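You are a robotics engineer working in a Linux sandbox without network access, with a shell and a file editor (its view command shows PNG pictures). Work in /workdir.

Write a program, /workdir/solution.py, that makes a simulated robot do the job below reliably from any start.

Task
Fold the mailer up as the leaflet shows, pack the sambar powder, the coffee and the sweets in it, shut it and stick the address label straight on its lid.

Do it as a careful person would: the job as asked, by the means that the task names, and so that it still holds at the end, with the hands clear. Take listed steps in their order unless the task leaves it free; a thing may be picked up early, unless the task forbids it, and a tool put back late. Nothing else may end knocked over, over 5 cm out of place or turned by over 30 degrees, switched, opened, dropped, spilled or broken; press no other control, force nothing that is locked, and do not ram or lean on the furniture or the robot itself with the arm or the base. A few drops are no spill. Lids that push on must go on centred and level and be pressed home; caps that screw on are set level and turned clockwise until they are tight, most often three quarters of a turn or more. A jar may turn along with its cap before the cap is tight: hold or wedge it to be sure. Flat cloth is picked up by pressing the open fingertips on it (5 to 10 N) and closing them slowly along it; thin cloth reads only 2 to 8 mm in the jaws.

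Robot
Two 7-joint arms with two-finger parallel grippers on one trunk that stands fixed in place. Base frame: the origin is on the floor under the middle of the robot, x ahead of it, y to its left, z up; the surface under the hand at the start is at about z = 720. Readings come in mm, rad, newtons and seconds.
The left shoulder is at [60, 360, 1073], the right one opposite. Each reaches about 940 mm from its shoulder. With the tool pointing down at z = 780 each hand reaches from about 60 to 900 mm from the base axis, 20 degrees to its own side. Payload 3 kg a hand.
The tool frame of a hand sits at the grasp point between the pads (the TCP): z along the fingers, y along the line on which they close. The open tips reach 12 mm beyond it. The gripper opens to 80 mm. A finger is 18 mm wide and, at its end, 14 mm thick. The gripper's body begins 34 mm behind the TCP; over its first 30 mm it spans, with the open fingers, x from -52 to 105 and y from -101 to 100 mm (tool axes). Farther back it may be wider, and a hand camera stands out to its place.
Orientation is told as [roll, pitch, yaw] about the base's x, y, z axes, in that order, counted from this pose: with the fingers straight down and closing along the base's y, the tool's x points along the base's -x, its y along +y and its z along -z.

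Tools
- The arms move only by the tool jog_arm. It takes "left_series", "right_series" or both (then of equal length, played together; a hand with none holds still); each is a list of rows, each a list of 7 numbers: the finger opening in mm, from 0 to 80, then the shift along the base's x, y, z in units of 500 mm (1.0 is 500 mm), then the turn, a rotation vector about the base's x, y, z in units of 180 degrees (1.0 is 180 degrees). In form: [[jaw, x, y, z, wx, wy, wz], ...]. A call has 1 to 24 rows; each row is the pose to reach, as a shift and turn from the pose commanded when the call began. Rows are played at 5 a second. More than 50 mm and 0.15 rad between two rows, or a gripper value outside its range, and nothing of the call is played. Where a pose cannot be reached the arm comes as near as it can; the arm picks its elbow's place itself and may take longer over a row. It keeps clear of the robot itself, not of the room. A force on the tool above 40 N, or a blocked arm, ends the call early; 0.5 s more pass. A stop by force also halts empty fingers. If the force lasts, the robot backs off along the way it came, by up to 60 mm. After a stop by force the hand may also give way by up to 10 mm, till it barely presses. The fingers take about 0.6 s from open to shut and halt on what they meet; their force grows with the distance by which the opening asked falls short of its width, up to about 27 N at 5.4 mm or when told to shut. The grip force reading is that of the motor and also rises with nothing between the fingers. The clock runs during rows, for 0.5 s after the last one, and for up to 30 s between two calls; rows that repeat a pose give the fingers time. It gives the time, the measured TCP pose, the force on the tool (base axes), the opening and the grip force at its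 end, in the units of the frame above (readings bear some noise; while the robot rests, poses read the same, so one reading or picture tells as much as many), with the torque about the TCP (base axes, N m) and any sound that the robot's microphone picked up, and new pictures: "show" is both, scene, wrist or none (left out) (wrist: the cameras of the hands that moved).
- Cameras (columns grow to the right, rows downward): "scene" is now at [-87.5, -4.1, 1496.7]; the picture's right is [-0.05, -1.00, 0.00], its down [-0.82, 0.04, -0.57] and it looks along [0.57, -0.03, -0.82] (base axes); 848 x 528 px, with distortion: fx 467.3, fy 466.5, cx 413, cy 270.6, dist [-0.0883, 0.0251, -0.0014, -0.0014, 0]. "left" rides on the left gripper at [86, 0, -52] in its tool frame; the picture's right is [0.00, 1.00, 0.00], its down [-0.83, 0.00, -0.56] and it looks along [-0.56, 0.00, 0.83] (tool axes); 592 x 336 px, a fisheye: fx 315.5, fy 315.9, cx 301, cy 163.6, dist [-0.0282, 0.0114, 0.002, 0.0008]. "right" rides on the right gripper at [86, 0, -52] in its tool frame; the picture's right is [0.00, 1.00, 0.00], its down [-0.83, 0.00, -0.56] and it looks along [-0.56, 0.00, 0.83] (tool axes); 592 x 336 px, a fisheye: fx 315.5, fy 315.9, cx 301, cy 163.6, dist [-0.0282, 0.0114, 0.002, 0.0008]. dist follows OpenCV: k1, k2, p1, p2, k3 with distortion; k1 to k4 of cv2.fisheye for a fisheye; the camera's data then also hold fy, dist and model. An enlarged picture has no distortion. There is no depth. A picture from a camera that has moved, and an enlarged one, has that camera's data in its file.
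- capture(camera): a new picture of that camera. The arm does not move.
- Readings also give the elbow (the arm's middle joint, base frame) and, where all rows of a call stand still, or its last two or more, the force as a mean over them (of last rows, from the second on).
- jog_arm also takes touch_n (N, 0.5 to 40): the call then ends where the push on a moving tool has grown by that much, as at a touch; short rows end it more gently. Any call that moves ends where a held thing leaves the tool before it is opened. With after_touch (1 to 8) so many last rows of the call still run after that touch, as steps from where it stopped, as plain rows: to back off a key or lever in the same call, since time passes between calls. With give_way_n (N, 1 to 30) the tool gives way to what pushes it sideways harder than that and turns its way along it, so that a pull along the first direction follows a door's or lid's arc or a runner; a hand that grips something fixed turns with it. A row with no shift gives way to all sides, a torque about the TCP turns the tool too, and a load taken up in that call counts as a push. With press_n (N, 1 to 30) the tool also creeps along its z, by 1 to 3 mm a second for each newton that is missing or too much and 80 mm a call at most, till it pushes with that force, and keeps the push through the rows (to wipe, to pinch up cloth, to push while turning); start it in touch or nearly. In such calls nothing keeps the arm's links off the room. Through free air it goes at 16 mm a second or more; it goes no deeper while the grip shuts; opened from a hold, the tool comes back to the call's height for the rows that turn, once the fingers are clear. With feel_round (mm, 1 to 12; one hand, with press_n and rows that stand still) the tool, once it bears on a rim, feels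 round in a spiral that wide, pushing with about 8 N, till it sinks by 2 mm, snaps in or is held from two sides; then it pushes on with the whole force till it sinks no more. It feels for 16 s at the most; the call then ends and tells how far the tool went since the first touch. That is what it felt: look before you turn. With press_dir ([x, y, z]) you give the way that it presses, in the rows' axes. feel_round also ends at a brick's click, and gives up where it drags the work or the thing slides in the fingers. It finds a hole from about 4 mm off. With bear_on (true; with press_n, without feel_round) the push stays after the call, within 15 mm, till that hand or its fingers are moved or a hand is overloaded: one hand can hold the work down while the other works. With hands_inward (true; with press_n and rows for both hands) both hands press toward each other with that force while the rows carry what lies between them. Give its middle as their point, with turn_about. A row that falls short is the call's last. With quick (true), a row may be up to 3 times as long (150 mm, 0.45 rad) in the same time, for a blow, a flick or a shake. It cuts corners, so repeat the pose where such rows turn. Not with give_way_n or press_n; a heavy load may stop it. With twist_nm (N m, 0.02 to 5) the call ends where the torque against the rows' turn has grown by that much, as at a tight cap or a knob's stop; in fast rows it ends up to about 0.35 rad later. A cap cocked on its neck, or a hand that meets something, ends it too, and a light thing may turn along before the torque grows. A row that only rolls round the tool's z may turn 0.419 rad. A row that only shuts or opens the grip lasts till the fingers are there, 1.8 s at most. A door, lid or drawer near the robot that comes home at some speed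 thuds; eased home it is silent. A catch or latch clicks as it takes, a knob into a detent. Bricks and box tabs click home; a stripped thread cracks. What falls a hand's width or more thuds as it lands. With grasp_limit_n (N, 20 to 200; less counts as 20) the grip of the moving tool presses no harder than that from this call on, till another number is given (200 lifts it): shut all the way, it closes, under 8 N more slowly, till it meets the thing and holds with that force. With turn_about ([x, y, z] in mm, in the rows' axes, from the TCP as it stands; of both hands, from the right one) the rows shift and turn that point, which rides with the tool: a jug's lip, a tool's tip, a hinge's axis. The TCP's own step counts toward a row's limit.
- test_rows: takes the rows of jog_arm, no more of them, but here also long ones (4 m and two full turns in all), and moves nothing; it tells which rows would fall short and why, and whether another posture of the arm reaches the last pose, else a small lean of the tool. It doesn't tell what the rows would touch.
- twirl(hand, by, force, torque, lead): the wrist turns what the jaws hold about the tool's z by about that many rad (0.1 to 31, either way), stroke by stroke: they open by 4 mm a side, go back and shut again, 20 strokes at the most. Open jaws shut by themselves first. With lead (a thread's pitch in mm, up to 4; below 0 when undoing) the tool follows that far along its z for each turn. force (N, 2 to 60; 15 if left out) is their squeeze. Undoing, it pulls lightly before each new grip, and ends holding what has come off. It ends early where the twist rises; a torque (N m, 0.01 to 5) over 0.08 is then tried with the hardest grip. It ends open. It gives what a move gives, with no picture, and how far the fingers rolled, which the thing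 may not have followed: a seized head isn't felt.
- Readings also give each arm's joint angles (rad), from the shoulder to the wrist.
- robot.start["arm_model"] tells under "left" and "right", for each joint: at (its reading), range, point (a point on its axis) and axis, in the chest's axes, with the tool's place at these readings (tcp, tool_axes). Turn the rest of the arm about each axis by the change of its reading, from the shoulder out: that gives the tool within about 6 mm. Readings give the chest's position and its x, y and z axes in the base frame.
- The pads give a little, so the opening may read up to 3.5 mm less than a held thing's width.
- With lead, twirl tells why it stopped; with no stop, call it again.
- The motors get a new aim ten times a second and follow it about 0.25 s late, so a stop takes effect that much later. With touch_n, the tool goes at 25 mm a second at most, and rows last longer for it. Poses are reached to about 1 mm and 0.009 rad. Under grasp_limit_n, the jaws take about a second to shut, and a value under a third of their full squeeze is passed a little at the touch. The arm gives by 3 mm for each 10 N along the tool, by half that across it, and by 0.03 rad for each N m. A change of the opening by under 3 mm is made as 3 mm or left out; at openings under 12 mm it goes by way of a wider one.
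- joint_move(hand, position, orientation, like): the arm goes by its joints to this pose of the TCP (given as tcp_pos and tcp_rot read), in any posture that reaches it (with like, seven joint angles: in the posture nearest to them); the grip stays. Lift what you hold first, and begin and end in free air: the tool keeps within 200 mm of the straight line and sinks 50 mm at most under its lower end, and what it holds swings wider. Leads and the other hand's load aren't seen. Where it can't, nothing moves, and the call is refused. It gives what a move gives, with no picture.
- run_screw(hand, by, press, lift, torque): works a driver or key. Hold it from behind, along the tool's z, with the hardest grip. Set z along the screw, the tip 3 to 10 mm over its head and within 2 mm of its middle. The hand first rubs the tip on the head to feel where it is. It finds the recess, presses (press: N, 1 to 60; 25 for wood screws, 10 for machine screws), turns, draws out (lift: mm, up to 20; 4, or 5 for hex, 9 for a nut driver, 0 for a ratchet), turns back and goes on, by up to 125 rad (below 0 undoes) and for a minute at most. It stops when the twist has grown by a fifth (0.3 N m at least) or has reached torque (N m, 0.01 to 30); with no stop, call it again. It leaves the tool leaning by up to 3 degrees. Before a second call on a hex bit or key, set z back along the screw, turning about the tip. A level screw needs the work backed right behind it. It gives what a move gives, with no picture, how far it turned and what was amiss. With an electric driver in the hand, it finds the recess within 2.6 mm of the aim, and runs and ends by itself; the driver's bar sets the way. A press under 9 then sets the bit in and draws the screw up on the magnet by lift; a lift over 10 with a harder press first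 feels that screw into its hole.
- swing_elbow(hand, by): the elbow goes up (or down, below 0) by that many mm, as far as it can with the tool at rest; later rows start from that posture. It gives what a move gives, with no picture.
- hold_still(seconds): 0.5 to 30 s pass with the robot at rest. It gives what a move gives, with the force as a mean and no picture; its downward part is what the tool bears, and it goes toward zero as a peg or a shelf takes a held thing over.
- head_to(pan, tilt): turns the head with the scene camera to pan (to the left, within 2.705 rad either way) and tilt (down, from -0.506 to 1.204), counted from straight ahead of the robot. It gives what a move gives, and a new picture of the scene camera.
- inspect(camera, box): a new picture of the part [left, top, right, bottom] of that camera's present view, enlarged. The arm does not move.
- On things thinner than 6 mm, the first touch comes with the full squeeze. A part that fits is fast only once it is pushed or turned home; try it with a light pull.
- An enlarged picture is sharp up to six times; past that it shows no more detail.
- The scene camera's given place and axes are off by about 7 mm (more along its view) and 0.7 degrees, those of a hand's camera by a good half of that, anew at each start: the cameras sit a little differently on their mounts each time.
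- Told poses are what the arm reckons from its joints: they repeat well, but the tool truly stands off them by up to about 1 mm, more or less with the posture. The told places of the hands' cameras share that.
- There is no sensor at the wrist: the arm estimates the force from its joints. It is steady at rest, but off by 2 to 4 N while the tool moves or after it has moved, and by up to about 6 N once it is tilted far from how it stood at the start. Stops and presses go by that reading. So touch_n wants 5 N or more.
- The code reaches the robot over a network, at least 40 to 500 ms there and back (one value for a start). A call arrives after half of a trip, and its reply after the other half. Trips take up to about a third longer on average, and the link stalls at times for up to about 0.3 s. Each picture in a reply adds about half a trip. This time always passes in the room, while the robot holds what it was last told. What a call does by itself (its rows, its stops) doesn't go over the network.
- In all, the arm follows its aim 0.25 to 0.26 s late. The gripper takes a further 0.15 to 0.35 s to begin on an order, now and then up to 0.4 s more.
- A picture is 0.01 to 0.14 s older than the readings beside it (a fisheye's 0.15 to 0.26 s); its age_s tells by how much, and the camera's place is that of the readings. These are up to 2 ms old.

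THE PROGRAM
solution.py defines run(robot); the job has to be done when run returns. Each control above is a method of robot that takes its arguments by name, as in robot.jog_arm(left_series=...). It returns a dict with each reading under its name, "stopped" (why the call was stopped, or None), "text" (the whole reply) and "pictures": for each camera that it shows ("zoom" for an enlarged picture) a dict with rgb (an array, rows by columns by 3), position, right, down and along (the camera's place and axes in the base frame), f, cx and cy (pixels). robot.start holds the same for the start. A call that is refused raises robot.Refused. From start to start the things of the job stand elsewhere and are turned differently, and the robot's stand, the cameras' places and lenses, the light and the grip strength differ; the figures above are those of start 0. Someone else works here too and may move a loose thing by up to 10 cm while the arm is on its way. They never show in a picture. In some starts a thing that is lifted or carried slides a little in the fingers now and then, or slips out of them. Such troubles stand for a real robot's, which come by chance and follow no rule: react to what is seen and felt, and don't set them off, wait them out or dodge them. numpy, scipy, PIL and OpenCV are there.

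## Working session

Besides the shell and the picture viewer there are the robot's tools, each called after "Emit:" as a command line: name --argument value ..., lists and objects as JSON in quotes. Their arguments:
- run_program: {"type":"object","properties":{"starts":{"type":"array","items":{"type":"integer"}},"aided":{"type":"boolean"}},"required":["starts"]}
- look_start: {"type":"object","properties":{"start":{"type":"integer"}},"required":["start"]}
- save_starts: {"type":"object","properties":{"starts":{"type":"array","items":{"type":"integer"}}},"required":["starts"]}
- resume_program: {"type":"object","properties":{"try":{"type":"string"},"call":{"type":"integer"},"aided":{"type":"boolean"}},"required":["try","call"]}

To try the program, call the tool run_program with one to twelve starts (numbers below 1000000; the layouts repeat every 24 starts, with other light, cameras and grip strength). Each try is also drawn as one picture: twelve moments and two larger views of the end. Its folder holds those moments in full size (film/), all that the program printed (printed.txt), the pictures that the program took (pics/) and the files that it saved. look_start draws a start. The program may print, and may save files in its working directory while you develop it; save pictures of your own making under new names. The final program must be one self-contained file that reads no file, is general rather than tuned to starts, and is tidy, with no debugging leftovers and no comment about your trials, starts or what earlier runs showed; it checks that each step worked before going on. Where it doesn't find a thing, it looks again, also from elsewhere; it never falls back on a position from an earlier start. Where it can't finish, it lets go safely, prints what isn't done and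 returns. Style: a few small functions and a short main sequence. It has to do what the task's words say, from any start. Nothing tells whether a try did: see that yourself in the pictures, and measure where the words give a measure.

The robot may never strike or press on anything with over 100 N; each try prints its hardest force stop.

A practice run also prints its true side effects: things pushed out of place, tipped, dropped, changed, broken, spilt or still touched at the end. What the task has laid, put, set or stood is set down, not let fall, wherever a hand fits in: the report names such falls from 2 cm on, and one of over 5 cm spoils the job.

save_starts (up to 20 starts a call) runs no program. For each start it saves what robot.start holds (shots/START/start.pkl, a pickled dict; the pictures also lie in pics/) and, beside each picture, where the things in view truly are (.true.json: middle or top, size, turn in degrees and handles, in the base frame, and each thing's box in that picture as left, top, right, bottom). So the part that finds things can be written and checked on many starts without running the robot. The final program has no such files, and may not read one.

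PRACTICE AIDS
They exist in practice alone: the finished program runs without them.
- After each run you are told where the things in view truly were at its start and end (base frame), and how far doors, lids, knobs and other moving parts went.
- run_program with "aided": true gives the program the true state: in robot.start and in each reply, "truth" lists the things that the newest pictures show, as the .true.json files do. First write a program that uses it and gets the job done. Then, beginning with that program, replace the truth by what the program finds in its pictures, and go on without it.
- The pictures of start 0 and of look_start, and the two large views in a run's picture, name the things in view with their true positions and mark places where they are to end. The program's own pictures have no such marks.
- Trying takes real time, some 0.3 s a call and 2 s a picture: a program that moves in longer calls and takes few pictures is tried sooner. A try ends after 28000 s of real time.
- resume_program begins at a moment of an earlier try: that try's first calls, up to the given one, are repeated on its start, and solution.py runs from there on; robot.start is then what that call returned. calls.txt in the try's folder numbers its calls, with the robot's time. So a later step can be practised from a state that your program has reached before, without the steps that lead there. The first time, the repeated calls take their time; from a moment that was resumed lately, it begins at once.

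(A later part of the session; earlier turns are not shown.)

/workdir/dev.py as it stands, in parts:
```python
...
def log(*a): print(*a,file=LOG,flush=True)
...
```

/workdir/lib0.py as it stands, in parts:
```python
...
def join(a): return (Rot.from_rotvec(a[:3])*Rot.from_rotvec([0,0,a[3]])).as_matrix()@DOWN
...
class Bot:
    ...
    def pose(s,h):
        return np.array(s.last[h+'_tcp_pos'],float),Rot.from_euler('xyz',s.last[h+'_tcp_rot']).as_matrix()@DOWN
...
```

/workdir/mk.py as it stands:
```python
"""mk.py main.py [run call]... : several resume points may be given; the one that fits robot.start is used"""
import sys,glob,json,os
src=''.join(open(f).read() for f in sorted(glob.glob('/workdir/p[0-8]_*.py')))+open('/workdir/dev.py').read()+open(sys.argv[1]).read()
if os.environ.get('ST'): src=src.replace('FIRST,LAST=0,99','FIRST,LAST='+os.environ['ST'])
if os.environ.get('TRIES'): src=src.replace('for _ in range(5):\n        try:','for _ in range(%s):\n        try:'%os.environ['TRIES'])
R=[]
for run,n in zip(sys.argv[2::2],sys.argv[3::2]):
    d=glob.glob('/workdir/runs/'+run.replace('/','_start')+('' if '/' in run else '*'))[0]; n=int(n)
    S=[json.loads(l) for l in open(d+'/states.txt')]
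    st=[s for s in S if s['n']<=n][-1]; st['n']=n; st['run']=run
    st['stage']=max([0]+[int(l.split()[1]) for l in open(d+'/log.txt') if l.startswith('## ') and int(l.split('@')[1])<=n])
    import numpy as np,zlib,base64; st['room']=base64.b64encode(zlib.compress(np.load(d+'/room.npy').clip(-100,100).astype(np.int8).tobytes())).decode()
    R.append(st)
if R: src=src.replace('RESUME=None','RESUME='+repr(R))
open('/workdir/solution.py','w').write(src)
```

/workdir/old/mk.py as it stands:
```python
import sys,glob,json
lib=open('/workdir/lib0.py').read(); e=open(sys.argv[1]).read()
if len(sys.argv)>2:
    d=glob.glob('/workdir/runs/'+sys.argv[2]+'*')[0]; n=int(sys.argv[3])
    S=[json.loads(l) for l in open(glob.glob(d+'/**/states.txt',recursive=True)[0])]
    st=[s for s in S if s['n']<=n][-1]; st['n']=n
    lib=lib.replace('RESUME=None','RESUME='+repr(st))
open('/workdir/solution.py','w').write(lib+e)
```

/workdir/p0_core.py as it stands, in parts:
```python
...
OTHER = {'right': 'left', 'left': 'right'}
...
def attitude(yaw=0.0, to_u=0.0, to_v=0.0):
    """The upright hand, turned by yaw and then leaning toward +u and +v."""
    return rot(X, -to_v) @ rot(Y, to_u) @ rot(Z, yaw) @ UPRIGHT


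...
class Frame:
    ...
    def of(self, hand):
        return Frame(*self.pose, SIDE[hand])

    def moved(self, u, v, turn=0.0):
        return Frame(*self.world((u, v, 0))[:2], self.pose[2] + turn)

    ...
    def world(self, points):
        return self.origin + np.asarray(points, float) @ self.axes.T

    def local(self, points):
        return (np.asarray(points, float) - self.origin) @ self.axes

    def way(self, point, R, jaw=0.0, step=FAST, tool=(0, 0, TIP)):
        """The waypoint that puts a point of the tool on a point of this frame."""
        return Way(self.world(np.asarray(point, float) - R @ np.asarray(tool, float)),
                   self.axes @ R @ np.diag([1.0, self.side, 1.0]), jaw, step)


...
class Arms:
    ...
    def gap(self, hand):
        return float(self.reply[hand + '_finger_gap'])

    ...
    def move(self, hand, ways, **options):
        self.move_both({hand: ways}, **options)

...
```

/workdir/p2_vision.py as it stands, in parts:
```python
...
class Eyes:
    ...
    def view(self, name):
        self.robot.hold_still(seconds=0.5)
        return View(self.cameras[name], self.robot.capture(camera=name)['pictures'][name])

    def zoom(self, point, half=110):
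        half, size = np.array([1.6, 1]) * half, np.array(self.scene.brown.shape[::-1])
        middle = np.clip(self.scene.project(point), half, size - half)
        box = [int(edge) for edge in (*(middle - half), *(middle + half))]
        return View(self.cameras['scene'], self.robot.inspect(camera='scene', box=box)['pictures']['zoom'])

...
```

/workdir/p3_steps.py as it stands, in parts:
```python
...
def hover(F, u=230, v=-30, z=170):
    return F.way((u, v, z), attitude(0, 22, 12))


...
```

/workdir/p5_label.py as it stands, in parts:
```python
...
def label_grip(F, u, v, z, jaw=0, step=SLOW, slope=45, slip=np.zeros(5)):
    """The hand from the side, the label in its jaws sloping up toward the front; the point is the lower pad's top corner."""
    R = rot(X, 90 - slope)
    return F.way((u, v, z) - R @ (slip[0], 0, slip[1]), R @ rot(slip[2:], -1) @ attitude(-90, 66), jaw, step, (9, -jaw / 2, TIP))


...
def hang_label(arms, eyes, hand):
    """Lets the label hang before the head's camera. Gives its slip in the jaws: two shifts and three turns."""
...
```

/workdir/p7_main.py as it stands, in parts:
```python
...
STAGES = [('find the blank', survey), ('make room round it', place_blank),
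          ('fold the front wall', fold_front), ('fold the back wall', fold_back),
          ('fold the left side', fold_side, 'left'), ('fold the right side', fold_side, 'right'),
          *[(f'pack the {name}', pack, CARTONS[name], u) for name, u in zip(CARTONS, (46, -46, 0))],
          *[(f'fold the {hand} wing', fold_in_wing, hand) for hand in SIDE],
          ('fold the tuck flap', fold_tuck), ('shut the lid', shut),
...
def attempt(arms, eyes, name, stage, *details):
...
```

Emit:
resume_program --try "089_start32" --call 498 --aided true

```text
start 32: the program ran to its end; ended at 972 s after 4 calls; force stops 4, the hardest at 46 N; side effects: none; picture: runs/090_start32/film.png
truly, at the start (base frame, mm): mailer middle [456.0, 125.0, 721.0], turned -134.0 degrees; sambar powder middle [611.0, 497.0, 738.0], turned 73.0 degrees; mailer inside top [459.0, 122.0, 723.0], turned -134.0 degrees; coffee middle [528.0, 516.0, 738.0], turned 77.0 degrees; sweets middle [445.0, 535.0, 738.0], turned 81.0 degrees; address label middle [441.0, -204.0, 795.0], turned -112.0 degrees; mailer back wall middle [520.0, 63.0, 721.0], turned to -0.0 degrees (shut 90.0, open 0.0); mailer lid middle [582.0, 3.0, 721.0], turned to -0.0 degrees (shut 90.0, open 0.0); mailer left back ear middle [598.0, 146.0, 721.0], turned to 0.0 degrees (shut 90.0, open 0.0); mailer left lid wing middle [657.0, 80.0, 721.0], turned to 0.0 degrees (shut 90.0, open 0.0); mailer right back ear middle [439.0, -18.0, 721.0], turned to 0.0 degrees (shut 90.0, open 0.0); parcel goods board middle [528.0, 516.0, 724.0], turned 77.0 degrees; mailer left outer wall middle [545.0, 217.0, 721.0], turned to -0.0 degrees (shut 90.0, open 0.0); mailer right lid wing middle [507.0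, -74.0, 721.0], turned to 0.0 degrees (shut 90.0, open 0.0); mailer left wall top middle [572.0, 244.0, 721.0], turned to 0.0 degrees (shut 90.0, open 0.0); mailer right outer wall middle [367.0, 33.0, 721.0], turned to -0.0 degrees (shut 90.0, open 0.0)
truly, at the end (base frame, mm): mailer middle [493.0, -18.0, 721.0], turned -95.0 degrees; sambar powder middle [477.0, -76.0, 732.0], turned -4.0 degrees; mailer inside top [497.0, -18.0, 723.0], turned -95.0 degrees; coffee middle [504.0, 37.0, 732.0], turned -15.0 degrees; sweets middle [512.0, 42.0, 750.0], turned -7.0 degrees; address label middle [461.0, -326.0, 795.0], turned -92.0 degrees; mailer front wall middle [413.0, -11.0, 744.0], turned to 40.4 degrees (shut 90.0, open 0.0); mailer left inner wall middle [509.0, 185.0, 722.0], turned to -0.1 degrees (shut 90.0, open 0.0); mailer left front ear middle [430.0, 99.0, 751.0], turned to 27.5 degrees (shut 90.0, open 0.0); mailer right front ear middle [416.0, -119.0, 756.0], turned to 44.1 degrees (shut 90.0, open 0.0); mailer back wall middle [581.0, -25.0, 722.0], turned to 0.0 degrees (shut 90.0, open 0.0); mailer left wall top middle [506.0, 148.0, 722.0], turned to -0.2 degrees (shut 90.0, open 0.0); mailer left outer wall middle [503.0, 110.0, 722.0], turned to 0.2 degrees (shut 90.0, open 0.0); mailer left back ear middle [589.0, 89.0, 722.0], turned to 0.8 degrees (shut 90.0, open 0.0); mailer right outer wall middle [483.0, -145.0, 721.0], turned to -0.0 degrees (shut 90.0, open 0.0); mailer right back ear middle [571.0, -138.0, 722.0], turned to 1.1 degrees (shut 90.0, open 0.0)
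truly, parts that move: mailer back wall turns from 90 (shut) to 0 (open) degrees: -0 at the start, -0 to 2.5 on the way, 0 at the end; mailer lid turns from 90 (shut) to 0 (open) degrees: -0 at the start, -0 to 1.3 on the way, -0 at the end; mailer left back ear turns from 90 (shut) to 0 (open) degrees: 0 at the start, 0 to 1.5 on the way, 0.8 at the end; mailer left lid wing turns from 90 (shut) to 0 (open) degrees: 0 at the start, 0 to 1.3 on the way, 0.8 at the end; mailer right back ear turns from 90 (shut) to 0 (open) degrees: 0 at the start, 0 to 1.1 on the way, 1.1 at the end; mailer left outer wall turns from 90 (shut) to 0 (open) degrees: -0 at the start, -0 to 3.7 on the way, 0.2 at the end; mailer right lid wing turns from 90 (shut) to 0 (open) degrees: 0 at the start, 0 to 1.4 on the way, 1.4 at the end; mailer left wall top turns from 90 (shut) to 0 (open) degrees: 0 at the start, -0.4 to 1.6 on the way, -0.2 at the end
```

```bash
cd /workdir; ./lg | cut -c1-150; cat mv.py; ls runs | tail -2
```

```text
== 090_start32
TROUBLE the label is not in the jaws
import sys
from tools import *
import argparse
a=argparse.ArgumentParser(); a.add_argument('sel',nargs='*'); a.add_argument('-r'); a.add_argument('-c',type=int,default=3); a.add_argument('-w',type=int,default=560); a.add_argument('-o',default='v/a.png'); a.add_argument('-f',action='store_true')
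a.add_argument('-n',type=int); a=a.parse_args()
r=glob.glob('/workdir/runs/'+a.r+'*')[0] if a.r else lastrun()
P=sorted(glob.glob(r+('/film/*.png' if a.f else '/pics/*.png')))
if not a.f: P=[p for p in P if not os.path.basename(p).startswith('000')]
if a.n: P=P[-a.n:]
if a.sel:
    Q=[]
    for s in a.sel:
        if ':' in s:
            lo,hi=[int(x) if x else None for x in s.split(':')]; Q+=P[lo:hi]
        else: Q+=[p for p in P if s in os.path.basename(p)]
    P=Q
print(r,[os.path.basename(p) for p in P]); montage(P,a.o,min(a.c,len(P)),a.w)
089_start34
090_start32
```

```bash
cd /workdir; ./lg 089_start32 | head -14 | cut -c1-120; cat > m8.py <<'E'
def main(arms,eyes):
    if not attempt(arms,eyes,*STAGES[0]): return
    if not attempt(arms,eyes,*STAGES[1]): return
    if not attempt(arms,eyes,*STAGES[13]): return
    hand=arms.labeller; A=eyes.M.moved(18,0).of(hand); o=[]
    def pk(tag):
        eyes.zoom(A.world((0,0,120)),60); t=SPY.truth['address label']
        o.append(f"{tag}({' '.join(f'{x:.0f}' for x in A.local(t['centre']))} y{t['yaw']-A.pose[2]:.0f} t{t['tilt']})")
    def at(v,z,slope,s): return label_grip(A,11,v,z,0,20,slope,s)
    pk('hang'); slip=hang_label(arms,eyes,hand); pk('hang')
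    arms.move(OTHER[hand],[hover(eyes.M.of(OTHER[hand])),A.way((-100,42,130),attitude(-90),80)])
    arms.move(hand,[at(-5,190,54,0*slip),at(-5,143,54,0*slip)]); pk('raw')
    arms.move(hand,[at(-5,143,54,slip)]); pk('comp'); eyes.view(OTHER[hand])
    arms.move(hand,[at(-5,190,54,0*slip),at(-5,190,20,0*slip)]); pk('flat')
    slip=hang_label(arms,eyes,hand); pk('hang'); log('  LAY',*o,f'g{arms.gap(hand):.1f}')
E
python3 mk.py m8.py
```

```text
== 089_start32
## 0 find the blank @2
## 1 make room round it @28
[33]  t=34 Q0.96 M(456 125 -134)
[42]  t=56 Q0.96 M(479 120 -99)
## 2 fold the front wall @42
[53] f t=74 Q0.96 M(479 120 -99)
[59] ?f t=83 Q0.96 M(479 120 -99)
[68] ?f t=103 Q0.91 M(485 120 -99) f=29
[78] ?f t=130 Q0.97 M(483 120 -98) f=79
## 3 fold the back wall @78
[91] b t=151 Q0.97 M(483 120 -98)
[98] ? t=163 Q0.93 M(483 120 -98) f=90
[118] ?b t=212 Q0.88 M(478 123 -99) f=79 b=59
```

Emit:
run_program --starts '[32,33,35,56,57,59,80,83]' --aided true

```text
start 32: the program ran to its end; ended at 120 s after 81 calls; force stops 0; side effects: parcel label is still touched; picture: runs/091_start32/film.png
truly, at the start (base frame, mm): mailer middle [456.0, 125.0, 721.0], turned -134.0 degrees; sambar powder middle [611.0, 497.0, 738.0], turned 73.0 degrees; mailer inside top [459.0, 122.0, 723.0], turned -134.0 degrees; coffee middle [528.0, 516.0, 738.0], turned 77.0 degrees; sweets middle [445.0, 535.0, 738.0], turned 81.0 degrees; address label middle [441.0, -204.0, 795.0], turned -112.0 degrees; mailer back wall middle [520.0, 63.0, 721.0], turned to -0.0 degrees (shut 90.0, open 0.0); mailer lid middle [582.0, 3.0, 721.0], turned to -0.0 degrees (shut 90.0, open 0.0); mailer left back ear middle [598.0, 146.0, 721.0], turned to 0.0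 degrees (shut 90.0, open 0.0); mailer left lid wing middle [657.0, 80.0, 721.0], turned to 0.0 degrees (shut 90.0, open 0.0); mailer right back ear middle [439.0, -18.0, 721.0], turned to 0.0 degrees (shut 90.0, open 0.0); parcel goods board middle [528.0, 516.0, 724.0], turned 77.0 degrees; mailer left outer wall middle [545.0, 217.0, 721.0], turned to -0.0 degrees (shut 90.0, open 0.0); mailer right lid wing middle [507.0, -74.0, 721.0], turned to 0.0 degrees (shut 90.0, open 0.0); mailer left wall top middle [572.0, 244.0, 721.0], turned to 0.0 degrees (shut 90.0, open 0.0); mailer right outer wall middle [367.0, 33.0, 721.0], turned to -0.0 degrees (shut 90.0, open 0.0)
truly, at the end (base frame, mm): mailer middle [479.0, 119.0, 722.0], turned -99.0 degrees; sambar powder middle [611.0, 497.0, 738.0], turned 73.0 degrees; mailer inside top [483.0, 119.0, 723.0], turned -99.0 degrees; coffee middle [528.0, 516.0, 738.0], turned 77.0 degrees; sweets middle [445.0, 535.0, 738.0], turned 81.0 degrees; address label middle [476.0, 100.0, 884.0], turned -98.0 degrees; mailer left back ear middle [582.0, 219.0, 722.0], turned to 0.0 degrees (shut 90.0, open 0.0); mailer left outer wall middle [499.0, 246.0, 722.0], turned to -0.0 degrees (shut 90.0, open 0.0); mailer left wall top middle [504.0, 283.0, 722.0], turned to 0.1 degrees (shut 90.0, open 0.0); mailer back wall middle [567.0, 106.0, 722.0], turned to -0.0 degrees (shut 90.0, open 0.0); mailer left inner wall middle [510.0, 320.0, 722.0], turned to -0.0 degrees (shut 90.0, open 0.0); mailer left front ear middle [410.0, 245.0, 722.0], turned to 0.0 degrees (shut 90.0, open 0.0); mailer left lid wing middle [668.0, 199.0, 722.0], turned to 0.0 degrees (shut 90.0, open 0.0); mailer front wall middle [392.0, 133.0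, 722.0], turned to 0.0 degrees (shut 90.0, open 0.0); mailer lid middle [653.0, 93.0, 721.0], turned to 0.0 degrees (shut 90.0, open 0.0); mailer right outer wall middle [460.0, -7.0, 722.0], turned to -0.0 degrees (shut 90.0, open 0.0)
truly, parts that move: mailer back wall turns from 90 (shut) to 0 (open) degrees: -0 at the start, -0 to -0 on the way, -0 at the end; mailer lid turns from 90 (shut) to 0 (open) degrees: -0 at the start, -0 to -0 on the way, 0 at the end; mailer left back ear turns from 90 (shut) to 0 (open) degrees: 0 at the start, 0 to 0 on the way, 0 at the end; mailer left lid wing turns from 90 (shut) to 0 (open) degrees: 0 at the start, 0 to 0 on the way, 0 at the end; mailer right back ear turns from 90 (shut) to 0 (open) degrees: 0 at the start, 0 to 0 on the way, 0 at the end; mailer left outer wall turns from 90 (shut) to 0 (open) degrees: -0 at the start, -0 to -0 on the way, -0 at the end; mailer right lid wing turns from 90 (shut) to 0 (open) degrees: 0 at the start, 0 to 0 on the way, 0 at the end; mailer left wall top turns from 90 (shut) to 0 (open) degrees: 0 at the start, 0 to 0.1 on the way, 0.1 at the end

start 33: the program ran to its end; ended at 106 s after 81 calls; force stops 0; side effects: parcel label is still touched; picture: runs/091_start33/film.png
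truly, at the start (base frame, mm): mailer middle [430.0, 29.0, 721.0], turned -124.0 degrees; sambar powder middle [374.0, 379.0, 738.0], turned -27.0 degrees; mailer inside top [433.0, 27.0, 723.0], turned -124.0 degrees; coffee middle [407.0, 458.0, 738.0], turned -23.0 degrees; sweets middle [439.0, 536.0, 738.0], turned -19.0 degrees; address label middle [410.0, -296.0, 795.0], turned -67.0 degrees; mailer back wall middle [503.0, -21.0, 721.0], turned to -0.0 degrees (shut 90.0, open 0.0); parcel goods board middle [407.0, 458.0, 724.0], turned -23.0 degrees; mailer left back ear middle [566.0, 74.0, 721.0], turned to 0.0 degrees (shut 90.0, open 0.0); mailer lid middle [575.0, -69.0, 721.0], turned to -0.0 degrees (shut 90.0, open 0.0); mailer left lid wing middle [635.0, 20.0, 721.0], turned to 0.0 degrees (shut 90.0, open 0.0); mailer left outer wall middle [502.0, 135.0, 721.0], turned to -0.0 degrees (shut 90.0, open 0.0); mailer right back ear middle [438.0, -114.0, 721.0], turned to 0.0 degrees (shut 90.0, open 0.0); mailer left wall top middle [523.0, 166.0, 721.0], turned to 0.0 degrees (shut 90.0, open 0.0); mailer right lid wing middle [515.0, -158.0, 721.0], turned to 0.0 degrees (shut 90.0, open 0.0); mailer front wall middle [357.0, 79.0, 721.0], turned to 0.0 degrees (shut 90.0, open 0.0)
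truly, at the end (base frame, mm): mailer middle [479.0, 59.0, 722.0], turned -98.0 degrees; sambar powder middle [374.0, 379.0, 738.0], turned -27.0 degrees; mailer inside top [483.0, 58.0, 723.0], turned -98.0 degrees; coffee middle [407.0, 458.0, 738.0], turned -23.0 degrees; sweets middle [439.0, 536.0, 738.0], turned -19.0 degrees; address label middle [475.0, 39.0, 884.0], turned -98.0 degrees; mailer left back ear middle [581.0, 159.0, 722.0], turned to 0.0 degrees (shut 90.0, open 0.0); mailer left outer wall middle [497.0, 186.0, 722.0], turned to 0.0 degrees (shut 90.0, open 0.0); mailer left wall top middle [502.0, 223.0, 722.0], turned to 0.1 degrees (shut 90.0, open 0.0); mailer back wall middle [566.0, 46.0, 722.0], turned to 0.0 degrees (shut 90.0, open 0.0); mailer left inner wall middle [508.0, 260.0, 722.0], turned to -0.0 degrees (shut 90.0, open 0.0); mailer left front ear middle [409.0, 184.0, 722.0], turned to 0.0 degrees (shut 90.0, open 0.0); mailer left lid wing middle [667.0, 140.0, 722.0], turned to 0.0 degrees (shut 90.0, open 0.0); mailer front wall middle [391.0, 72.0, 722.0], turned to 0.0 degrees (shut 90.0, open 0.0); mailer lid middle [652.0, 34.0, 722.0], turned to -0.0 degrees (shut 90.0, open 0.0); mailer right outer wall middle [460.0, -68.0, 722.0], turned to -0.0 degrees (shut 90.0, open 0.0)
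truly, parts that move: mailer back wall turns from 90 (shut) to 0 (open) degrees: -0 at the start, -0 to -0 on the way, 0 at the end; mailer left back ear turns from 90 (shut) to 0 (open) degrees: 0 at the start, 0 to 0 on the way, 0 at the end; mailer lid turns from 90 (shut) to 0 (open) degrees: -0 at the start, -0 to -0 on the way, -0 at the end; mailer left lid wing turns from 90 (shut) to 0 (open) degrees: 0 at the start, 0 to 0 on the way, 0 at the end; mailer left outer wall turns from 90 (shut) to 0 (open) degrees: -0 at the start, -0 to -0 on the way, 0 at the end; mailer right back ear turns from 90 (shut) to 0 (open) degrees: 0 at the start, 0 to 0 on the way, 0 at the end; mailer left wall top turns from 90 (shut) to 0 (open) degrees: 0 at the start, 0 to 0.1 on the way, 0.1 at the end; mailer right lid wing turns from 90 (shut) to 0 (open) degrees: 0 at the start, 0 to 0 on the way, 0 at the end

start 35: the program ran to its end; ended at 111 s after 81 calls; force stops 0; side effects: parcel label is still touched; picture: runs/091_start35/film.png
truly, at the start (base frame, mm): mailer middle [465.0, 82.0, 721.0], turned -70.0 degrees; sambar powder middle [569.0, 499.0, 738.0], turned 116.0 degrees; mailer inside top [468.0, 83.0, 723.0], turned -70.0 degrees; coffee middle [496.0, 456.0, 738.0], turned 120.0 degrees; sweets middle [422.0, 414.0, 738.0], turned 124.0 degrees; address label middle [451.0, -233.0, 795.0], turned -107.0 degrees; parcel goods board middle [496.0, 456.0, 724.0], turned 120.0 degrees; mailer right back ear middle [585.0, 4.0, 721.0], turned to 0.0 degrees (shut 90.0, open 0.0); mailer right lid wing middle [666.0, 39.0, 721.0], turned to 0.0 degrees (shut 90.0, open 0.0); mailer back wall middle [548.0, 111.0, 721.0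], turned to -0.0 degrees (shut 90.0, open 0.0); mailer lid middle [630.0, 141.0, 721.0], turned to -0.0 degrees (shut 90.0, open 0.0); mailer right outer wall middle [508.0, -39.0, 721.0], turned to -0.0 degrees (shut 90.0, open 0.0); mailer right wall top middle [521.0, -75.0, 721.0], turned to 0.0 degrees (shut 90.0, open 0.0); mailer right inner wall middle [533.0, -110.0, 721.0], turned to 0.0 degrees (shut 90.0, open 0.0); mailer tuck flap middle [708.0, 169.0, 721.0], turned to -0.0 degrees (shut 90.0, open 0.0); mailer left back ear middle [508.0, 218.0, 721.0], turned to 0.0 degrees (shut 90.0, open 0.0)
truly, at the end (base frame, mm): mailer middle [479.0, 91.0, 722.0], turned -96.0 degrees; sambar powder middle [569.0, 499.0, 738.0], turned 116.0 degrees; mailer inside top [483.0, 90.0, 723.0], turned -96.0 degrees; coffee middle [496.0, 456.0, 738.0], turned 120.0 degrees; sweets middle [422.0, 414.0, 738.0], turned 124.0 degrees; address label middle [477.0, 72.0, 885.0], turned -95.0 degrees; mailer left back ear middle [578.0, 195.0, 722.0], turned to 0.0 degrees (shut 90.0, open 0.0); mailer left outer wall middle [492.0, 218.0, 722.0], turned to -0.0 degrees (shut 90.0, open 0.0); mailer left wall top middle [496.0, 256.0, 722.0], turned to 0.1 degrees (shut 90.0, open 0.0); mailer back wall middle [567.0, 81.0, 722.0], turned to -0.0 degrees (shut 90.0, open 0.0); mailer left inner wall middle [500.0, 293.0, 722.0], turned to 0.0 degrees (shut 90.0, open 0.0); mailer left front ear middle [404.0, 213.0, 722.0], turned to 0.0 degrees (shut 90.0, open 0.0); mailer left lid wing middle [664.0, 179.0, 722.0], turned to 0.0 degrees (shut 90.0, open 0.0); mailer front wall middle [391.0, 100.0, 722.0], turned to 0.0 degrees (shut 90.0, open 0.0); mailer lid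 middle [653.0, 72.0, 722.0], turned to 0.0 degrees (shut 90.0, open 0.0); mailer right outer wall middle [465.0, -37.0, 722.0], turned to -0.0 degrees (shut 90.0, open 0.0)
truly, parts that move: mailer right back ear turns from 90 (shut) to 0 (open) degrees: 0 at the start, 0 to 0 on the way, 0 at the end; mailer right lid wing turns from 90 (shut) to 0 (open) degrees: 0 at the start, 0 to 0 on the way, 0 at the end; mailer back wall turns from 90 (shut) to 0 (open) degrees: -0 at the start, -0 to -0 on the way, -0 at the end; mailer lid turns from 90 (shut) to 0 (open) degrees: -0 at the start, -0 to -0 on the way, 0 at the end; mailer right outer wall turns from 90 (shut) to 0 (open) degrees: -0 at the start, -0 to -0 on the way, -0 at the end; mailer right wall top turns from 90 (shut) to 0 (open) degrees: 0 at the start, 0 to 0.1 on the way, 0.1 at the end; mailer right inner wall turns from 90 (shut) to 0 (open) degrees: 0 at the start, 0 to 0 on the way, 0 at the end; mailer tuck flap turns from 90 (shut) to 0 (open) degrees: -0 at the start, -0 to -0 on the way, -0 at the end

start 56: the program ran to its end; ended at 142 s after 81 calls; force stops 0; side effects: parcel label is still touched; picture: runs/091_start56/film.png
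truly, at the start (base frame, mm): mailer middle [456.0, 125.0, 721.0], turned -134.0 degrees; sambar powder middle [611.0, 497.0, 738.0], turned 73.0 degrees; mailer inside top [459.0, 122.0, 723.0], turned -134.0 degrees; coffee middle [528.0, 516.0, 738.0], turned 77.0 degrees; sweets middle [445.0, 535.0, 738.0], turned 81.0 degrees; address label middle [441.0, -204.0, 795.0], turned -112.0 degrees; mailer left lid wing middle [657.0, 80.0, 721.0], turned to 0.0 degrees (shut 90.0, open 0.0); mailer lid middle [582.0, 2.0, 721.0], turned to -0.0 degrees (shut 90.0, open 0.0); mailer tuck flap middle [642.0, -56.0, 721.0], turned to -0.0 degrees (shut 90.0, open 0.0); mailer left back ear middle [598.0, 146.0, 721.0], turned to 0.0 degrees (shut 90.0, open 0.0); mailer back wall middle [520.0, 63.0, 721.0], turned to -0.0 degrees (shut 90.0, open 0.0); mailer right lid wing middle [507.0, -74.0, 721.0], turned to 0.0 degrees (shut 90.0, open 0.0); mailer leaflet middle [927.0, 34.0, 853.0], turned -94.0 degrees; mailer right back ear middle [439.0, -18.0, 721.0], turned to 0.0 degrees (shut 90.0, open 0.0); mailer left outer wall middle [545.0, 216.0, 721.0], turned to -0.0 degrees (shut 90.0, open 0.0); mailer left wall top middle [572.0, 244.0, 721.0], turned to 0.0 degrees (shut 90.0, open 0.0)
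truly, at the end (base frame, mm): mailer middle [479.0, 111.0, 722.0], turned -97.0 degrees; sambar powder middle [611.0, 497.0, 738.0], turned 73.0 degrees; mailer inside top [483.0, 110.0, 723.0], turned -97.0 degrees; coffee middle [528.0, 516.0, 738.0], turned 77.0 degrees; sweets middle [445.0, 535.0, 738.0], turned 81.0 degrees; address label middle [476.0, 91.0, 884.0], turned -97.0 degrees; mailer left back ear middle [579.0, 213.0, 722.0], turned to 0.0 degrees (shut 90.0, open 0.0); mailer left outer wall middle [495.0, 238.0, 722.0], turned to -0.0 degrees (shut 90.0, open 0.0); mailer left wall top middle [500.0, 275.0, 722.0], turned to 0.1 degrees (shut 90.0, open 0.0); mailer back wall middle [567.0, 100.0, 722.0], turned to -0.0 degrees (shut 90.0, open 0.0); mailer left inner wall middle [504.0, 312.0, 722.0], turned to -0.0 degrees (shut 90.0, open 0.0); mailer left front ear middle [407.0, 235.0, 722.0], turned to 0.0 degrees (shut 90.0, open 0.0); mailer left lid wing middle [666.0, 196.0, 722.0], turned to 0.0 degrees (shut 90.0, open 0.0); mailer front wall middle [391.0, 122.0, 722.0], turned to 0.0 degrees (shut 90.0, open 0.0); mailer lid middle [653.0, 89.0, 721.0], turned to 0.0 degrees (shut 90.0, open 0.0); mailer right outer wall middle [463.0, -16.0, 722.0], turned to -0.0 degrees (shut 90.0, open 0.0)
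truly, parts that move: mailer left lid wing turns from 90 (shut) to 0 (open) degrees: 0 at the start, 0 to 0 on the way, 0 at the end; mailer lid turns from 90 (shut) to 0 (open) degrees: -0 at the start, -0 to -0 on the way, 0 at the end; mailer tuck flap turns from 90 (shut) to 0 (open) degrees: -0 at the start, -0 to -0 on the way, -0 at the end; mailer left back ear turns from 90 (shut) to 0 (open) degrees: 0 at the start, 0 to 0 on the way, 0 at the end; mailer back wall turns from 90 (shut) to 0 (open) degrees: -0 at the start, -0 to -0 on the way, -0 at the end; mailer right lid wing turns from 90 (shut) to 0 (open) degrees: 0 at the start, 0 to 0 on the way, 0 at the end; mailer right back ear turns from 90 (shut) to 0 (open) degrees: 0 at the start, 0 to 0 on the way, 0 at the end; mailer left outer wall turns from 90 (shut) to 0 (open) degrees: -0 at the start, -0 to -0 on the way, -0 at the end

start 57: the program ran to its end; ended at 113 s after 81 calls; force stops 0; side effects: parcel label is still touched; picture: runs/091_start57/film.png
truly, at the start (base frame, mm): mailer middle [430.0, 29.0, 721.0], turned -124.0 degrees; sambar powder middle [374.0, 379.0, 738.0], turned -27.0 degrees; mailer inside top [433.0, 27.0, 723.0], turned -124.0 degrees; coffee middle [407.0, 458.0, 738.0], turned -23.0 degrees; sweets middle [439.0, 536.0, 738.0], turned -19.0 degrees; address label middle [410.0, -296.0, 795.0], turned -67.0 degrees; parcel goods board middle [407.0, 458.0, 724.0], turned -23.0 degrees; mailer left lid wing middle [635.0, 20.0, 721.0], turned to 0.0 degrees (shut 90.0, open 0.0); mailer left back ear middle [566.0, 74.0, 721.0], turned to 0.0 degrees (shut 90.0, open 0.0); mailer lid middle [575.0, -69.0, 721.0], turned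 to -0.0 degrees (shut 90.0, open 0.0); mailer back wall middle [503.0, -21.0, 721.0], turned to -0.0 degrees (shut 90.0, open 0.0); mailer tuck flap middle [644.0, -116.0, 721.0], turned to -0.0 degrees (shut 90.0, open 0.0); mailer left outer wall middle [502.0, 135.0, 721.0], turned to -0.0 degrees (shut 90.0, open 0.0); mailer left wall top middle [523.0, 166.0, 721.0], turned to 0.0 degrees (shut 90.0, open 0.0); mailer left inner wall middle [544.0, 197.0, 721.0], turned to 0.0 degrees (shut 90.0, open 0.0); mailer right lid wing middle [515.0, -158.0, 721.0], turned to 0.0 degrees (shut 90.0, open 0.0)
truly, at the end (base frame, mm): mailer middle [479.0, 58.0, 722.0], turned -98.0 degrees; sambar powder middle [374.0, 379.0, 738.0], turned -27.0 degrees; mailer inside top [483.0, 58.0, 723.0], turned -98.0 degrees; coffee middle [407.0, 458.0, 738.0], turned -23.0 degrees; sweets middle [439.0, 536.0, 738.0], turned -19.0 degrees; address label middle [476.0, 38.0, 884.0], turned -97.0 degrees; mailer left back ear middle [581.0, 159.0, 722.0], turned to 0.0 degrees (shut 90.0, open 0.0); mailer left outer wall middle [497.0, 185.0, 722.0], turned to -0.0 degrees (shut 90.0, open 0.0); mailer left wall top middle [502.0, 223.0, 722.0], turned to 0.1 degrees (shut 90.0, open 0.0); mailer back wall middle [567.0, 46.0, 722.0], turned to -0.0 degrees (shut 90.0, open 0.0); mailer left inner wall middle [507.0, 259.0, 722.0], turned to -0.0 degrees (shut 90.0, open 0.0); mailer left front ear middle [408.0, 183.0, 722.0], turned to 0.0 degrees (shut 90.0, open 0.0); mailer left lid wing middle [667.0, 140.0, 722.0], turned to 0.0 degrees (shut 90.0, open 0.0); mailer front wall middle [391.0, 71.0, 722.0], turned to 0.0 degrees (shut 90.0, open 0.0); mailer lid middle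 [653.0, 34.0, 721.0], turned to 0.0 degrees (shut 90.0, open 0.0); mailer right outer wall middle [461.0, -68.0, 722.0], turned to -0.0 degrees (shut 90.0, open 0.0)
truly, parts that move: mailer left lid wing turns from 90 (shut) to 0 (open) degrees: 0 at the start, 0 to 0 on the way, 0 at the end; mailer left back ear turns from 90 (shut) to 0 (open) degrees: 0 at the start, 0 to 0 on the way, 0 at the end; mailer lid turns from 90 (shut) to 0 (open) degrees: -0 at the start, -0 to -0 on the way, 0 at the end; mailer back wall turns from 90 (shut) to 0 (open) degrees: -0 at the start, -0 to -0 on the way, -0 at the end; mailer tuck flap turns from 90 (shut) to 0 (open) degrees: -0 at the start, -0 to -0 on the way, -0 at the end; mailer left outer wall turns from 90 (shut) to 0 (open) degrees: -0 at the start, -0 to -0 on the way, -0 at the end; mailer left wall top turns from 90 (shut) to 0 (open) degrees: 0 at the start, 0 to 0.1 on the way, 0.1 at the end; mailer left inner wall turns from 90 (shut) to 0 (open) degrees: 0 at the start, 0 to 0 on the way, -0 at the end

start 59: the program ran to its end; ended at 108 s after 81 calls; force stops 0; side effects: parcel label is still touched; picture: runs/091_start59/film.png
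truly, at the start (base frame, mm): mailer middle [465.0, 82.0, 721.0], turned -70.0 degrees; sambar powder middle [569.0, 499.0, 738.0], turned 116.0 degrees; mailer inside top [468.0, 83.0, 723.0], turned -70.0 degrees; coffee middle [496.0, 456.0, 738.0], turned 120.0 degrees; sweets middle [422.0, 414.0, 738.0], turned 124.0 degrees; address label middle [451.0, -233.0, 795.0], turned -107.0 degrees; parcel goods board middle [496.0, 456.0, 724.0], turned 120.0 degrees; mailer right outer wall middle [508.0, -39.0, 721.0], turned to -0.0 degrees (shut 90.0, open 0.0); mailer right back ear middle [585.0, 4.0, 721.0], turned to 0.0 degrees (shut 90.0, open 0.0); mailer right wall top middle [521.0, -75.0, 721.0], turned to 0.0 degrees (shut 90.0, open 0.0); mailer right inner wall middle [533.0, -110.0, 721.0], turned to 0.0 degrees (shut 90.0, open 0.0); mailer right front ear middle [421.0, -55.0, 721.0], turned to -0.0 degrees (shut 90.0, open 0.0); mailer right lid wing middle [666.0, 39.0, 721.0], turned to 0.0 degrees (shut 90.0, open 0.0); mailer back wall middle [548.0, 111.0, 721.0], turned to -0.0 degrees (shut 90.0, open 0.0); mailer left inner wall middle [396.0, 273.0, 721.0], turned to 0.0 degrees (shut 90.0, open 0.0); label feeder middle [490.0, -244.0, 757.0], turned -107.0 degrees
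truly, at the end (base frame, mm): mailer middle [479.0, 90.0, 722.0], turned -92.0 degrees; sambar powder middle [569.0, 499.0, 738.0], turned 116.0 degrees; mailer inside top [483.0, 90.0, 723.0], turned -92.0 degrees; coffee middle [496.0, 456.0, 738.0], turned 120.0 degrees; sweets middle [422.0, 414.0, 738.0], turned 124.0 degrees; address label middle [478.0, 70.0, 885.0], turned -92.0 degrees; mailer left back ear middle [571.0, 200.0, 722.0], turned to 0.0 degrees (shut 90.0, open 0.0); mailer left outer wall middle [484.0, 218.0, 722.0], turned to -0.0 degrees (shut 90.0, open 0.0); mailer left wall top middle [486.0, 255.0, 722.0], turned to 0.1 degrees (shut 90.0, open 0.0); mailer back wall middle [568.0, 86.0, 722.0], turned to -0.0 degrees (shut 90.0, open 0.0); mailer left inner wall middle [487.0, 293.0, 722.0], turned to 0.0 degrees (shut 90.0, open 0.0); mailer left front ear middle [397.0, 207.0, 722.0], turned to 0.0 degrees (shut 90.0, open 0.0); mailer left lid wing middle [659.0, 190.0, 722.0], turned to 0.0 degrees (shut 90.0, open 0.0); mailer front wall middle [391.0, 93.0, 722.0], turned to 0.0 degrees (shut 90.0, open 0.0); mailer lid middle [655.0, 83.0, 722.0], turned to 0.0 degrees (shut 90.0, open 0.0); mailer right outer wall middle [474.0, -38.0, 722.0], turned to -0.0 degrees (shut 90.0, open 0.0)
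truly, parts that move: mailer right outer wall turns from 90 (shut) to 0 (open) degrees: -0 at the start, -0 to -0 on the way, -0 at the end; mailer right back ear turns from 90 (shut) to 0 (open) degrees: 0 at the start, 0 to 0 on the way, 0 at the end; mailer right wall top turns from 90 (shut) to 0 (open) degrees: 0 at the start, 0 to 0.1 on the way, 0.1 at the end; mailer right inner wall turns from 90 (shut) to 0 (open) degrees: 0 at the start, 0 to 0 on the way, -0 at the end; mailer right front ear turns from 90 (shut) to 0 (open) degrees: -0 at the start, -0 to -0 on the way, 0 at the end; mailer right lid wing turns from 90 (shut) to 0 (open) degrees: 0 at the start, 0 to 0 on the way, 0 at the end; mailer back wall turns from 90 (shut) to 0 (open) degrees: -0 at the start, -0 to -0 on the way, -0 at the end; mailer left inner wall turns from 90 (shut) to 0 (open) degrees: 0 at the start, 0 to 0 on the way, 0 at the end

start 80: the program ran to its end; ended at 113 s after 81 calls; force stops 0; side effects: parcel label is still touched; picture: runs/091_start80/film.png
truly, at the start (base frame, mm): mailer middle [456.0, 125.0, 721.0], turned -134.0 degrees; sambar powder middle [611.0, 497.0, 738.0], turned 73.0 degrees; mailer inside top [459.0, 122.0, 723.0], turned -134.0 degrees; coffee middle [528.0, 516.0, 738.0], turned 77.0 degrees; sweets middle [445.0, 535.0, 738.0], turned 81.0 degrees; address label middle [441.0, -204.0, 795.0], turned -112.0 degrees; mailer back wall middle [520.0, 63.0, 721.0], turned to -0.0 degrees (shut 90.0, open 0.0); parcel goods board middle [528.0, 516.0, 724.0], turned 77.0 degrees; mailer right back ear middle [439.0, -18.0, 721.0], turned to 0.0 degrees (shut 90.0, open 0.0); mailer lid middle [582.0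, 2.0, 721.0], turned to -0.0 degrees (shut 90.0, open 0.0); mailer right outer wall middle [367.0, 33.0, 721.0], turned to -0.0 degrees (shut 90.0, open 0.0); mailer right lid wing middle [507.0, -74.0, 721.0], turned to 0.0 degrees (shut 90.0, open 0.0); mailer left back ear middle [598.0, 146.0, 721.0], turned to 0.0 degrees (shut 90.0, open 0.0); mailer right wall top middle [341.0, 6.0, 721.0], turned to 0.0 degrees (shut 90.0, open 0.0); mailer front wall middle [393.0, 186.0, 721.0], turned to 0.0 degrees (shut 90.0, open 0.0); mailer left outer wall middle [545.0, 216.0, 721.0], turned to -0.0 degrees (shut 90.0, open 0.0)
truly, at the end (base frame, mm): mailer middle [480.0, 120.0, 722.0], turned -99.0 degrees; sambar powder middle [611.0, 497.0, 738.0], turned 73.0 degrees; mailer inside top [484.0, 120.0, 723.0], turned -99.0 degrees; coffee middle [528.0, 516.0, 738.0], turned 77.0 degrees; sweets middle [445.0, 535.0, 738.0], turned 81.0 degrees; address label middle [477.0, 101.0, 884.0], turned -99.0 degrees; mailer left back ear middle [585.0, 219.0, 722.0], turned to 0.0 degrees (shut 90.0, open 0.0); mailer left outer wall middle [501.0, 247.0, 722.0], turned to -0.0 degrees (shut 90.0, open 0.0); mailer left wall top middle [507.0, 284.0, 722.0], turned to 0.1 degrees (shut 90.0, open 0.0); mailer back wall middle [568.0, 106.0, 722.0], turned to -0.0 degrees (shut 90.0, open 0.0); mailer left inner wall middle [513.0, 321.0, 722.0], turned to -0.0 degrees (shut 90.0, open 0.0); mailer left front ear middle [413.0, 247.0, 722.0], turned to 0.0 degrees (shut 90.0, open 0.0); mailer left lid wing middle [671.0, 198.0, 722.0], turned to 0.0 degrees (shut 90.0, open 0.0); mailer front wall middle [393.0, 135.0, 722.0], turned to 0.0 degrees (shut 90.0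, open 0.0); mailer lid middle [653.0, 92.0, 721.0], turned to 0.0 degrees (shut 90.0, open 0.0); mailer right outer wall middle [460.0, -6.0, 722.0], turned to -0.0 degrees (shut 90.0, open 0.0)
truly, parts that move: mailer back wall turns from 90 (shut) to 0 (open) degrees: -0 at the start, -0 to -0 on the way, -0 at the end; mailer right back ear turns from 90 (shut) to 0 (open) degrees: 0 at the start, 0 to 0 on the way, 0 at the end; mailer lid turns from 90 (shut) to 0 (open) degrees: -0 at the start, -0 to -0 on the way, 0 at the end; mailer right outer wall turns from 90 (shut) to 0 (open) degrees: -0 at the start, -0 to -0 on the way, -0 at the end; mailer right lid wing turns from 90 (shut) to 0 (open) degrees: 0 at the start, 0 to 0 on the way, 0 at the end; mailer left back ear turns from 90 (shut) to 0 (open) degrees: 0 at the start, 0 to 0 on the way, 0 at the end; mailer right wall top turns from 90 (shut) to 0 (open) degrees: 0 at the start, 0 to 0.1 on the way, 0.1 at the end; mailer front wall turns from 90 (shut) to 0 (open) degrees: 0 at the start, 0 to 0 on the way, 0 at the end

start 83: the program ran to its end; ended at 144 s after 81 calls; force stops 0; side effects: parcel label is still touched; picture: runs/091_start83/film.png
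truly, at the start (base frame, mm): mailer middle [465.0, 82.0, 721.0], turned -70.0 degrees; sambar powder middle [569.0, 499.0, 738.0], turned 116.0 degrees; mailer inside top [468.0, 83.0, 723.0], turned -70.0 degrees; coffee middle [496.0, 456.0, 738.0], turned 120.0 degrees; sweets middle [422.0, 414.0, 738.0], turned 124.0 degrees; address label middle [451.0, -233.0, 795.0], turned -107.0 degrees; mailer right lid wing middle [666.0, 39.0, 721.0], turned to 0.0 degrees (shut 90.0, open 0.0); mailer right back ear middle [585.0, 4.0, 721.0], turned to 0.0 degrees (shut 90.0, open 0.0); parcel goods board middle [496.0, 456.0, 724.0], turned 120.0 degrees; mailer lid middle [630.0, 141.0, 721.0], turned to -0.0 degrees (shut 90.0, open 0.0); mailer back wall middle [548.0, 111.0, 721.0], turned to -0.0 degrees (shut 90.0, open 0.0); mailer right outer wall middle [508.0, -39.0, 721.0], turned to -0.0 degrees (shut 90.0, open 0.0); mailer right wall top middle [521.0, -75.0, 721.0], turned to 0.0 degrees (shut 90.0, open 0.0); mailer tuck flap middle [708.0, 169.0, 721.0], turned to -0.0 degrees (shut 90.0, open 0.0); mailer right inner wall middle [533.0, -110.0, 721.0], turned to 0.0 degrees (shut 90.0, open 0.0); mailer left lid wing middle [593.0, 242.0, 721.0], turned to 0.0 degrees (shut 90.0, open 0.0)
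truly, at the end (base frame, mm): mailer middle [479.0, 90.0, 722.0], turned -94.0 degrees; sambar powder middle [569.0, 499.0, 738.0], turned 116.0 degrees; mailer inside top [483.0, 90.0, 723.0], turned -94.0 degrees; coffee middle [496.0, 456.0, 738.0], turned 120.0 degrees; sweets middle [422.0, 414.0, 738.0], turned 124.0 degrees; address label middle [478.0, 70.0, 885.0], turned -94.0 degrees; mailer left back ear middle [574.0, 198.0, 722.0], turned to 0.0 degrees (shut 90.0, open 0.0); mailer left outer wall middle [488.0, 218.0, 722.0], turned to -0.0 degrees (shut 90.0, open 0.0); mailer left wall top middle [491.0, 256.0, 722.0], turned to 0.1 degrees (shut 90.0, open 0.0); mailer back wall middle [568.0, 84.0, 722.0], turned to -0.0 degrees (shut 90.0, open 0.0); mailer left inner wall middle [494.0, 293.0, 722.0], turned to 0.0 degrees (shut 90.0, open 0.0); mailer left front ear middle [400.0, 210.0, 722.0], turned to 0.0 degrees (shut 90.0, open 0.0); mailer left lid wing middle [662.0, 186.0, 722.0], turned to 0.0 degrees (shut 90.0, open 0.0); mailer front wall middle [392.0, 96.0, 722.0], turned to 0.0 degrees (shut 90.0, open 0.0); mailer lid middle [655.0, 78.0, 721.0], turned to 0.0 degrees (shut 90.0, open 0.0); mailer right outer wall middle [471.0, -37.0, 722.0], turned to -0.0 degrees (shut 90.0, open 0.0)
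truly, parts that move: mailer right lid wing turns from 90 (shut) to 0 (open) degrees: 0 at the start, 0 to 0 on the way, 0 at the end; mailer right back ear turns from 90 (shut) to 0 (open) degrees: 0 at the start, 0 to 0 on the way, 0 at the end; mailer lid turns from 90 (shut) to 0 (open) degrees: -0 at the start, -0 to -0 on the way, 0 at the end; mailer back wall turns from 90 (shut) to 0 (open) degrees: -0 at the start, -0 to -0 on the way, -0 at the end; mailer right outer wall turns from 90 (shut) to 0 (open) degrees: -0 at the start, -0 to -0 on the way, -0 at the end; mailer right wall top turns from 90 (shut) to 0 (open) degrees: 0 at the start, 0 to 0.1 on the way, 0.1 at the end; mailer tuck flap turns from 90 (shut) to 0 (open) degrees: -0 at the start, -0 to -0 on the way, -0 at the end; mailer right inner wall turns from 90 (shut) to 0 (open) degrees: 0 at the start, 0 to 0 on the way, -0 at the end
```

```bash
cd /workdir; for d in runs/091*; do ./lg $(basename $d) | grep -E "==|LAY|slip|>>|STOP|TROU|addres" | cut -c1-200; done
```

```text
== 091_start32
   [55] addres z75 0.93 err(1.4 -0.2 -1.0) top76
   [59] addres z75 0.93 err(1.4 -2.2 -1.0) top76
   [65] slip [ 0.7 -0.7 -0.5  3.2 -0.5]
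   [68] slip [ 1.9  0.8 -0.4  4.7  3.7]
   [80] slip [ 1.2  0.6 -0.7  4.6  3.4]
  LAY hang(3 -0 164 y-0 t90) hang(3 -0 164 y1 t90) raw(1 13 112 y4 t58) comp(2 14 111 y-2 t58) flat(1 27 172 y2 t27) hang(2 -0 164 y1 t90) g0.3
== 091_start33
   [55] addres z75 0.92 err(0.1 -0.0 0.0) top76
   [59] addres z75 0.94 err(0.1 -1.0 -0.5) top76
   [65] slip [ 0.2  0.9 -1.  -0.8 -0.3]
   [68] slip [ 0.5  1.5 -1.  -0.7 -0.1]
   [80] slip [ 0.1  0.8 -1.2 -0.8 -0.2]
  LAY hang(2 -0 164 y0 t90) hang(2 1 164 y0 t90) raw(-0 14 112 y3 t58) comp(-0 15 111 y3 t57) flat(0 27 172 y1 t28) hang(2 -0 164 y0 t90) g0.3
== 091_start35
   [55] addres z75 0.93 err(0.1 0.3 -1.0) top76
   [59] addres z75 0.94 err(0.1 -1.7 -0.5) top76
   [65] slip [-2.   0.8 -1.2 -0.8 -0. ]
   [68] slip [-2.1  0.5 -0.9 -1.  -0.2]
   [80] slip [-2.5  1.3 -0.8 -0.6 -0. ]
  LAY hang(2 -1 165 y1 t90) hang(2 -1 164 y-0 t90) raw(-1 14 112 y3 t58) comp(1 13 113 y4 t57) flat(0 26 172 y2 t28) hang(1 0 165 y1 t90) g0.3
== 091_start56
   [55] addres z75 0.92 err(0.4 0.7 -0.5) top76
   [59] addres z75 0.94 err(0.4 -0.3 -1.0) top76
   [65] slip [ 0.1 -0.1 -0.6  0.8  0.6]
   [68] slip [-0.4 -0.2 -0.9  0.5 -0. ]
   [80] slip [-1.  -0.4 -0.6  0.9  0.2]
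  LAY hang(3 0 164 y0 t90) hang(3 0 164 y0 t90) raw(-0 14 113 y2 t58) comp(1 14 112 y2 t57) flat(-0 28 173 y1 t27) hang(2 0 164 y0 t90) g0.3
== 091_start57
   [55] addres z75 0.92 err(0.1 -1.0 0.0) top76
   [59] addres z75 0.93 err(0.1 -2.0 -1.0) top76
   [65] slip [-0.8  1.  -0.9 -2.6 -0. ]
   [68] slip [-1.5  0.9 -0.9 -2.4  0.1]
   [80] slip [-0.9  0.9 -0.4 -2.3  0. ]
  LAY hang(3 -0 164 y-0 t90) hang(2 -0 164 y-0 t90) raw(1 13 112 y2 t58) comp(1 13 112 y3 t57) flat(1 26 173 y-0 t27) hang(3 -0 164 y1 t90) g0.2
== 091_start59
   [55] addres z75 0.93 err(0.1 0.3 -0.5) top76
   [59] addres z75 0.95 err(1.1 -0.7 -0.5) top76
   [65] slip [-0.9  0.2 -1.3 -0.2 -0.1]
   [68] slip [-1.   0.9 -0.9 -0.1 -0.1]
   [80] slip [-0.6  0.3 -0.8  0.1  0.1]
  LAY hang(2 0 164 y0 t90) hang(2 0 165 y0 t90) raw(-0 12 112 y3 t58) comp(2 14 112 y3 t57) flat(1 25 172 y2 t28) hang(2 0 165 y0 t90) g0.4
== 091_start80
   [55] addres z75 0.91 err(0.4 0.7 -0.5) top76
   [59] addres z75 0.94 err(0.4 -0.3 -0.5) top76
   [65] slip [ 1.   0.1 -0.9  6.3  4.3]
   [68] slip [ 2.   0.5 -0.5  6.2  4.5]
   [80] slip [ 1.3  1.  -0.3  6.3  4.3]
  LAY hang(2 -0 165 y0 t90) hang(3 1 164 y0 t90) raw(-1 14 113 y3 t58) comp(1 16 112 y-5 t57) flat(0 27 173 y1 t27) hang(2 1 164 y0 t90) g0.3
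== 091_start83
   [55] addres z75 0.93 err(0.1 -0.7 -0.5) top76
   [59] addres z75 0.95 err(1.1 -0.7 -0.5) top76
   [65] slip [ 1.1  2.  -0.9  0.2  0.3]
   [68] slip [ 1.8  1.3 -1.3  0.7 -0.2]
   [80] slip [ 1.6  2.2 -0.7  0.4 -0.1]
  LAY hang(3 0 165 y0 t90) hang(3 0 165 y0 t90) raw(0 13 113 y1 t58) comp(-1 15 112 y0 t57) flat(1 27 174 y1 t27) hang(2 0 165 y0 t90) g0.3
```

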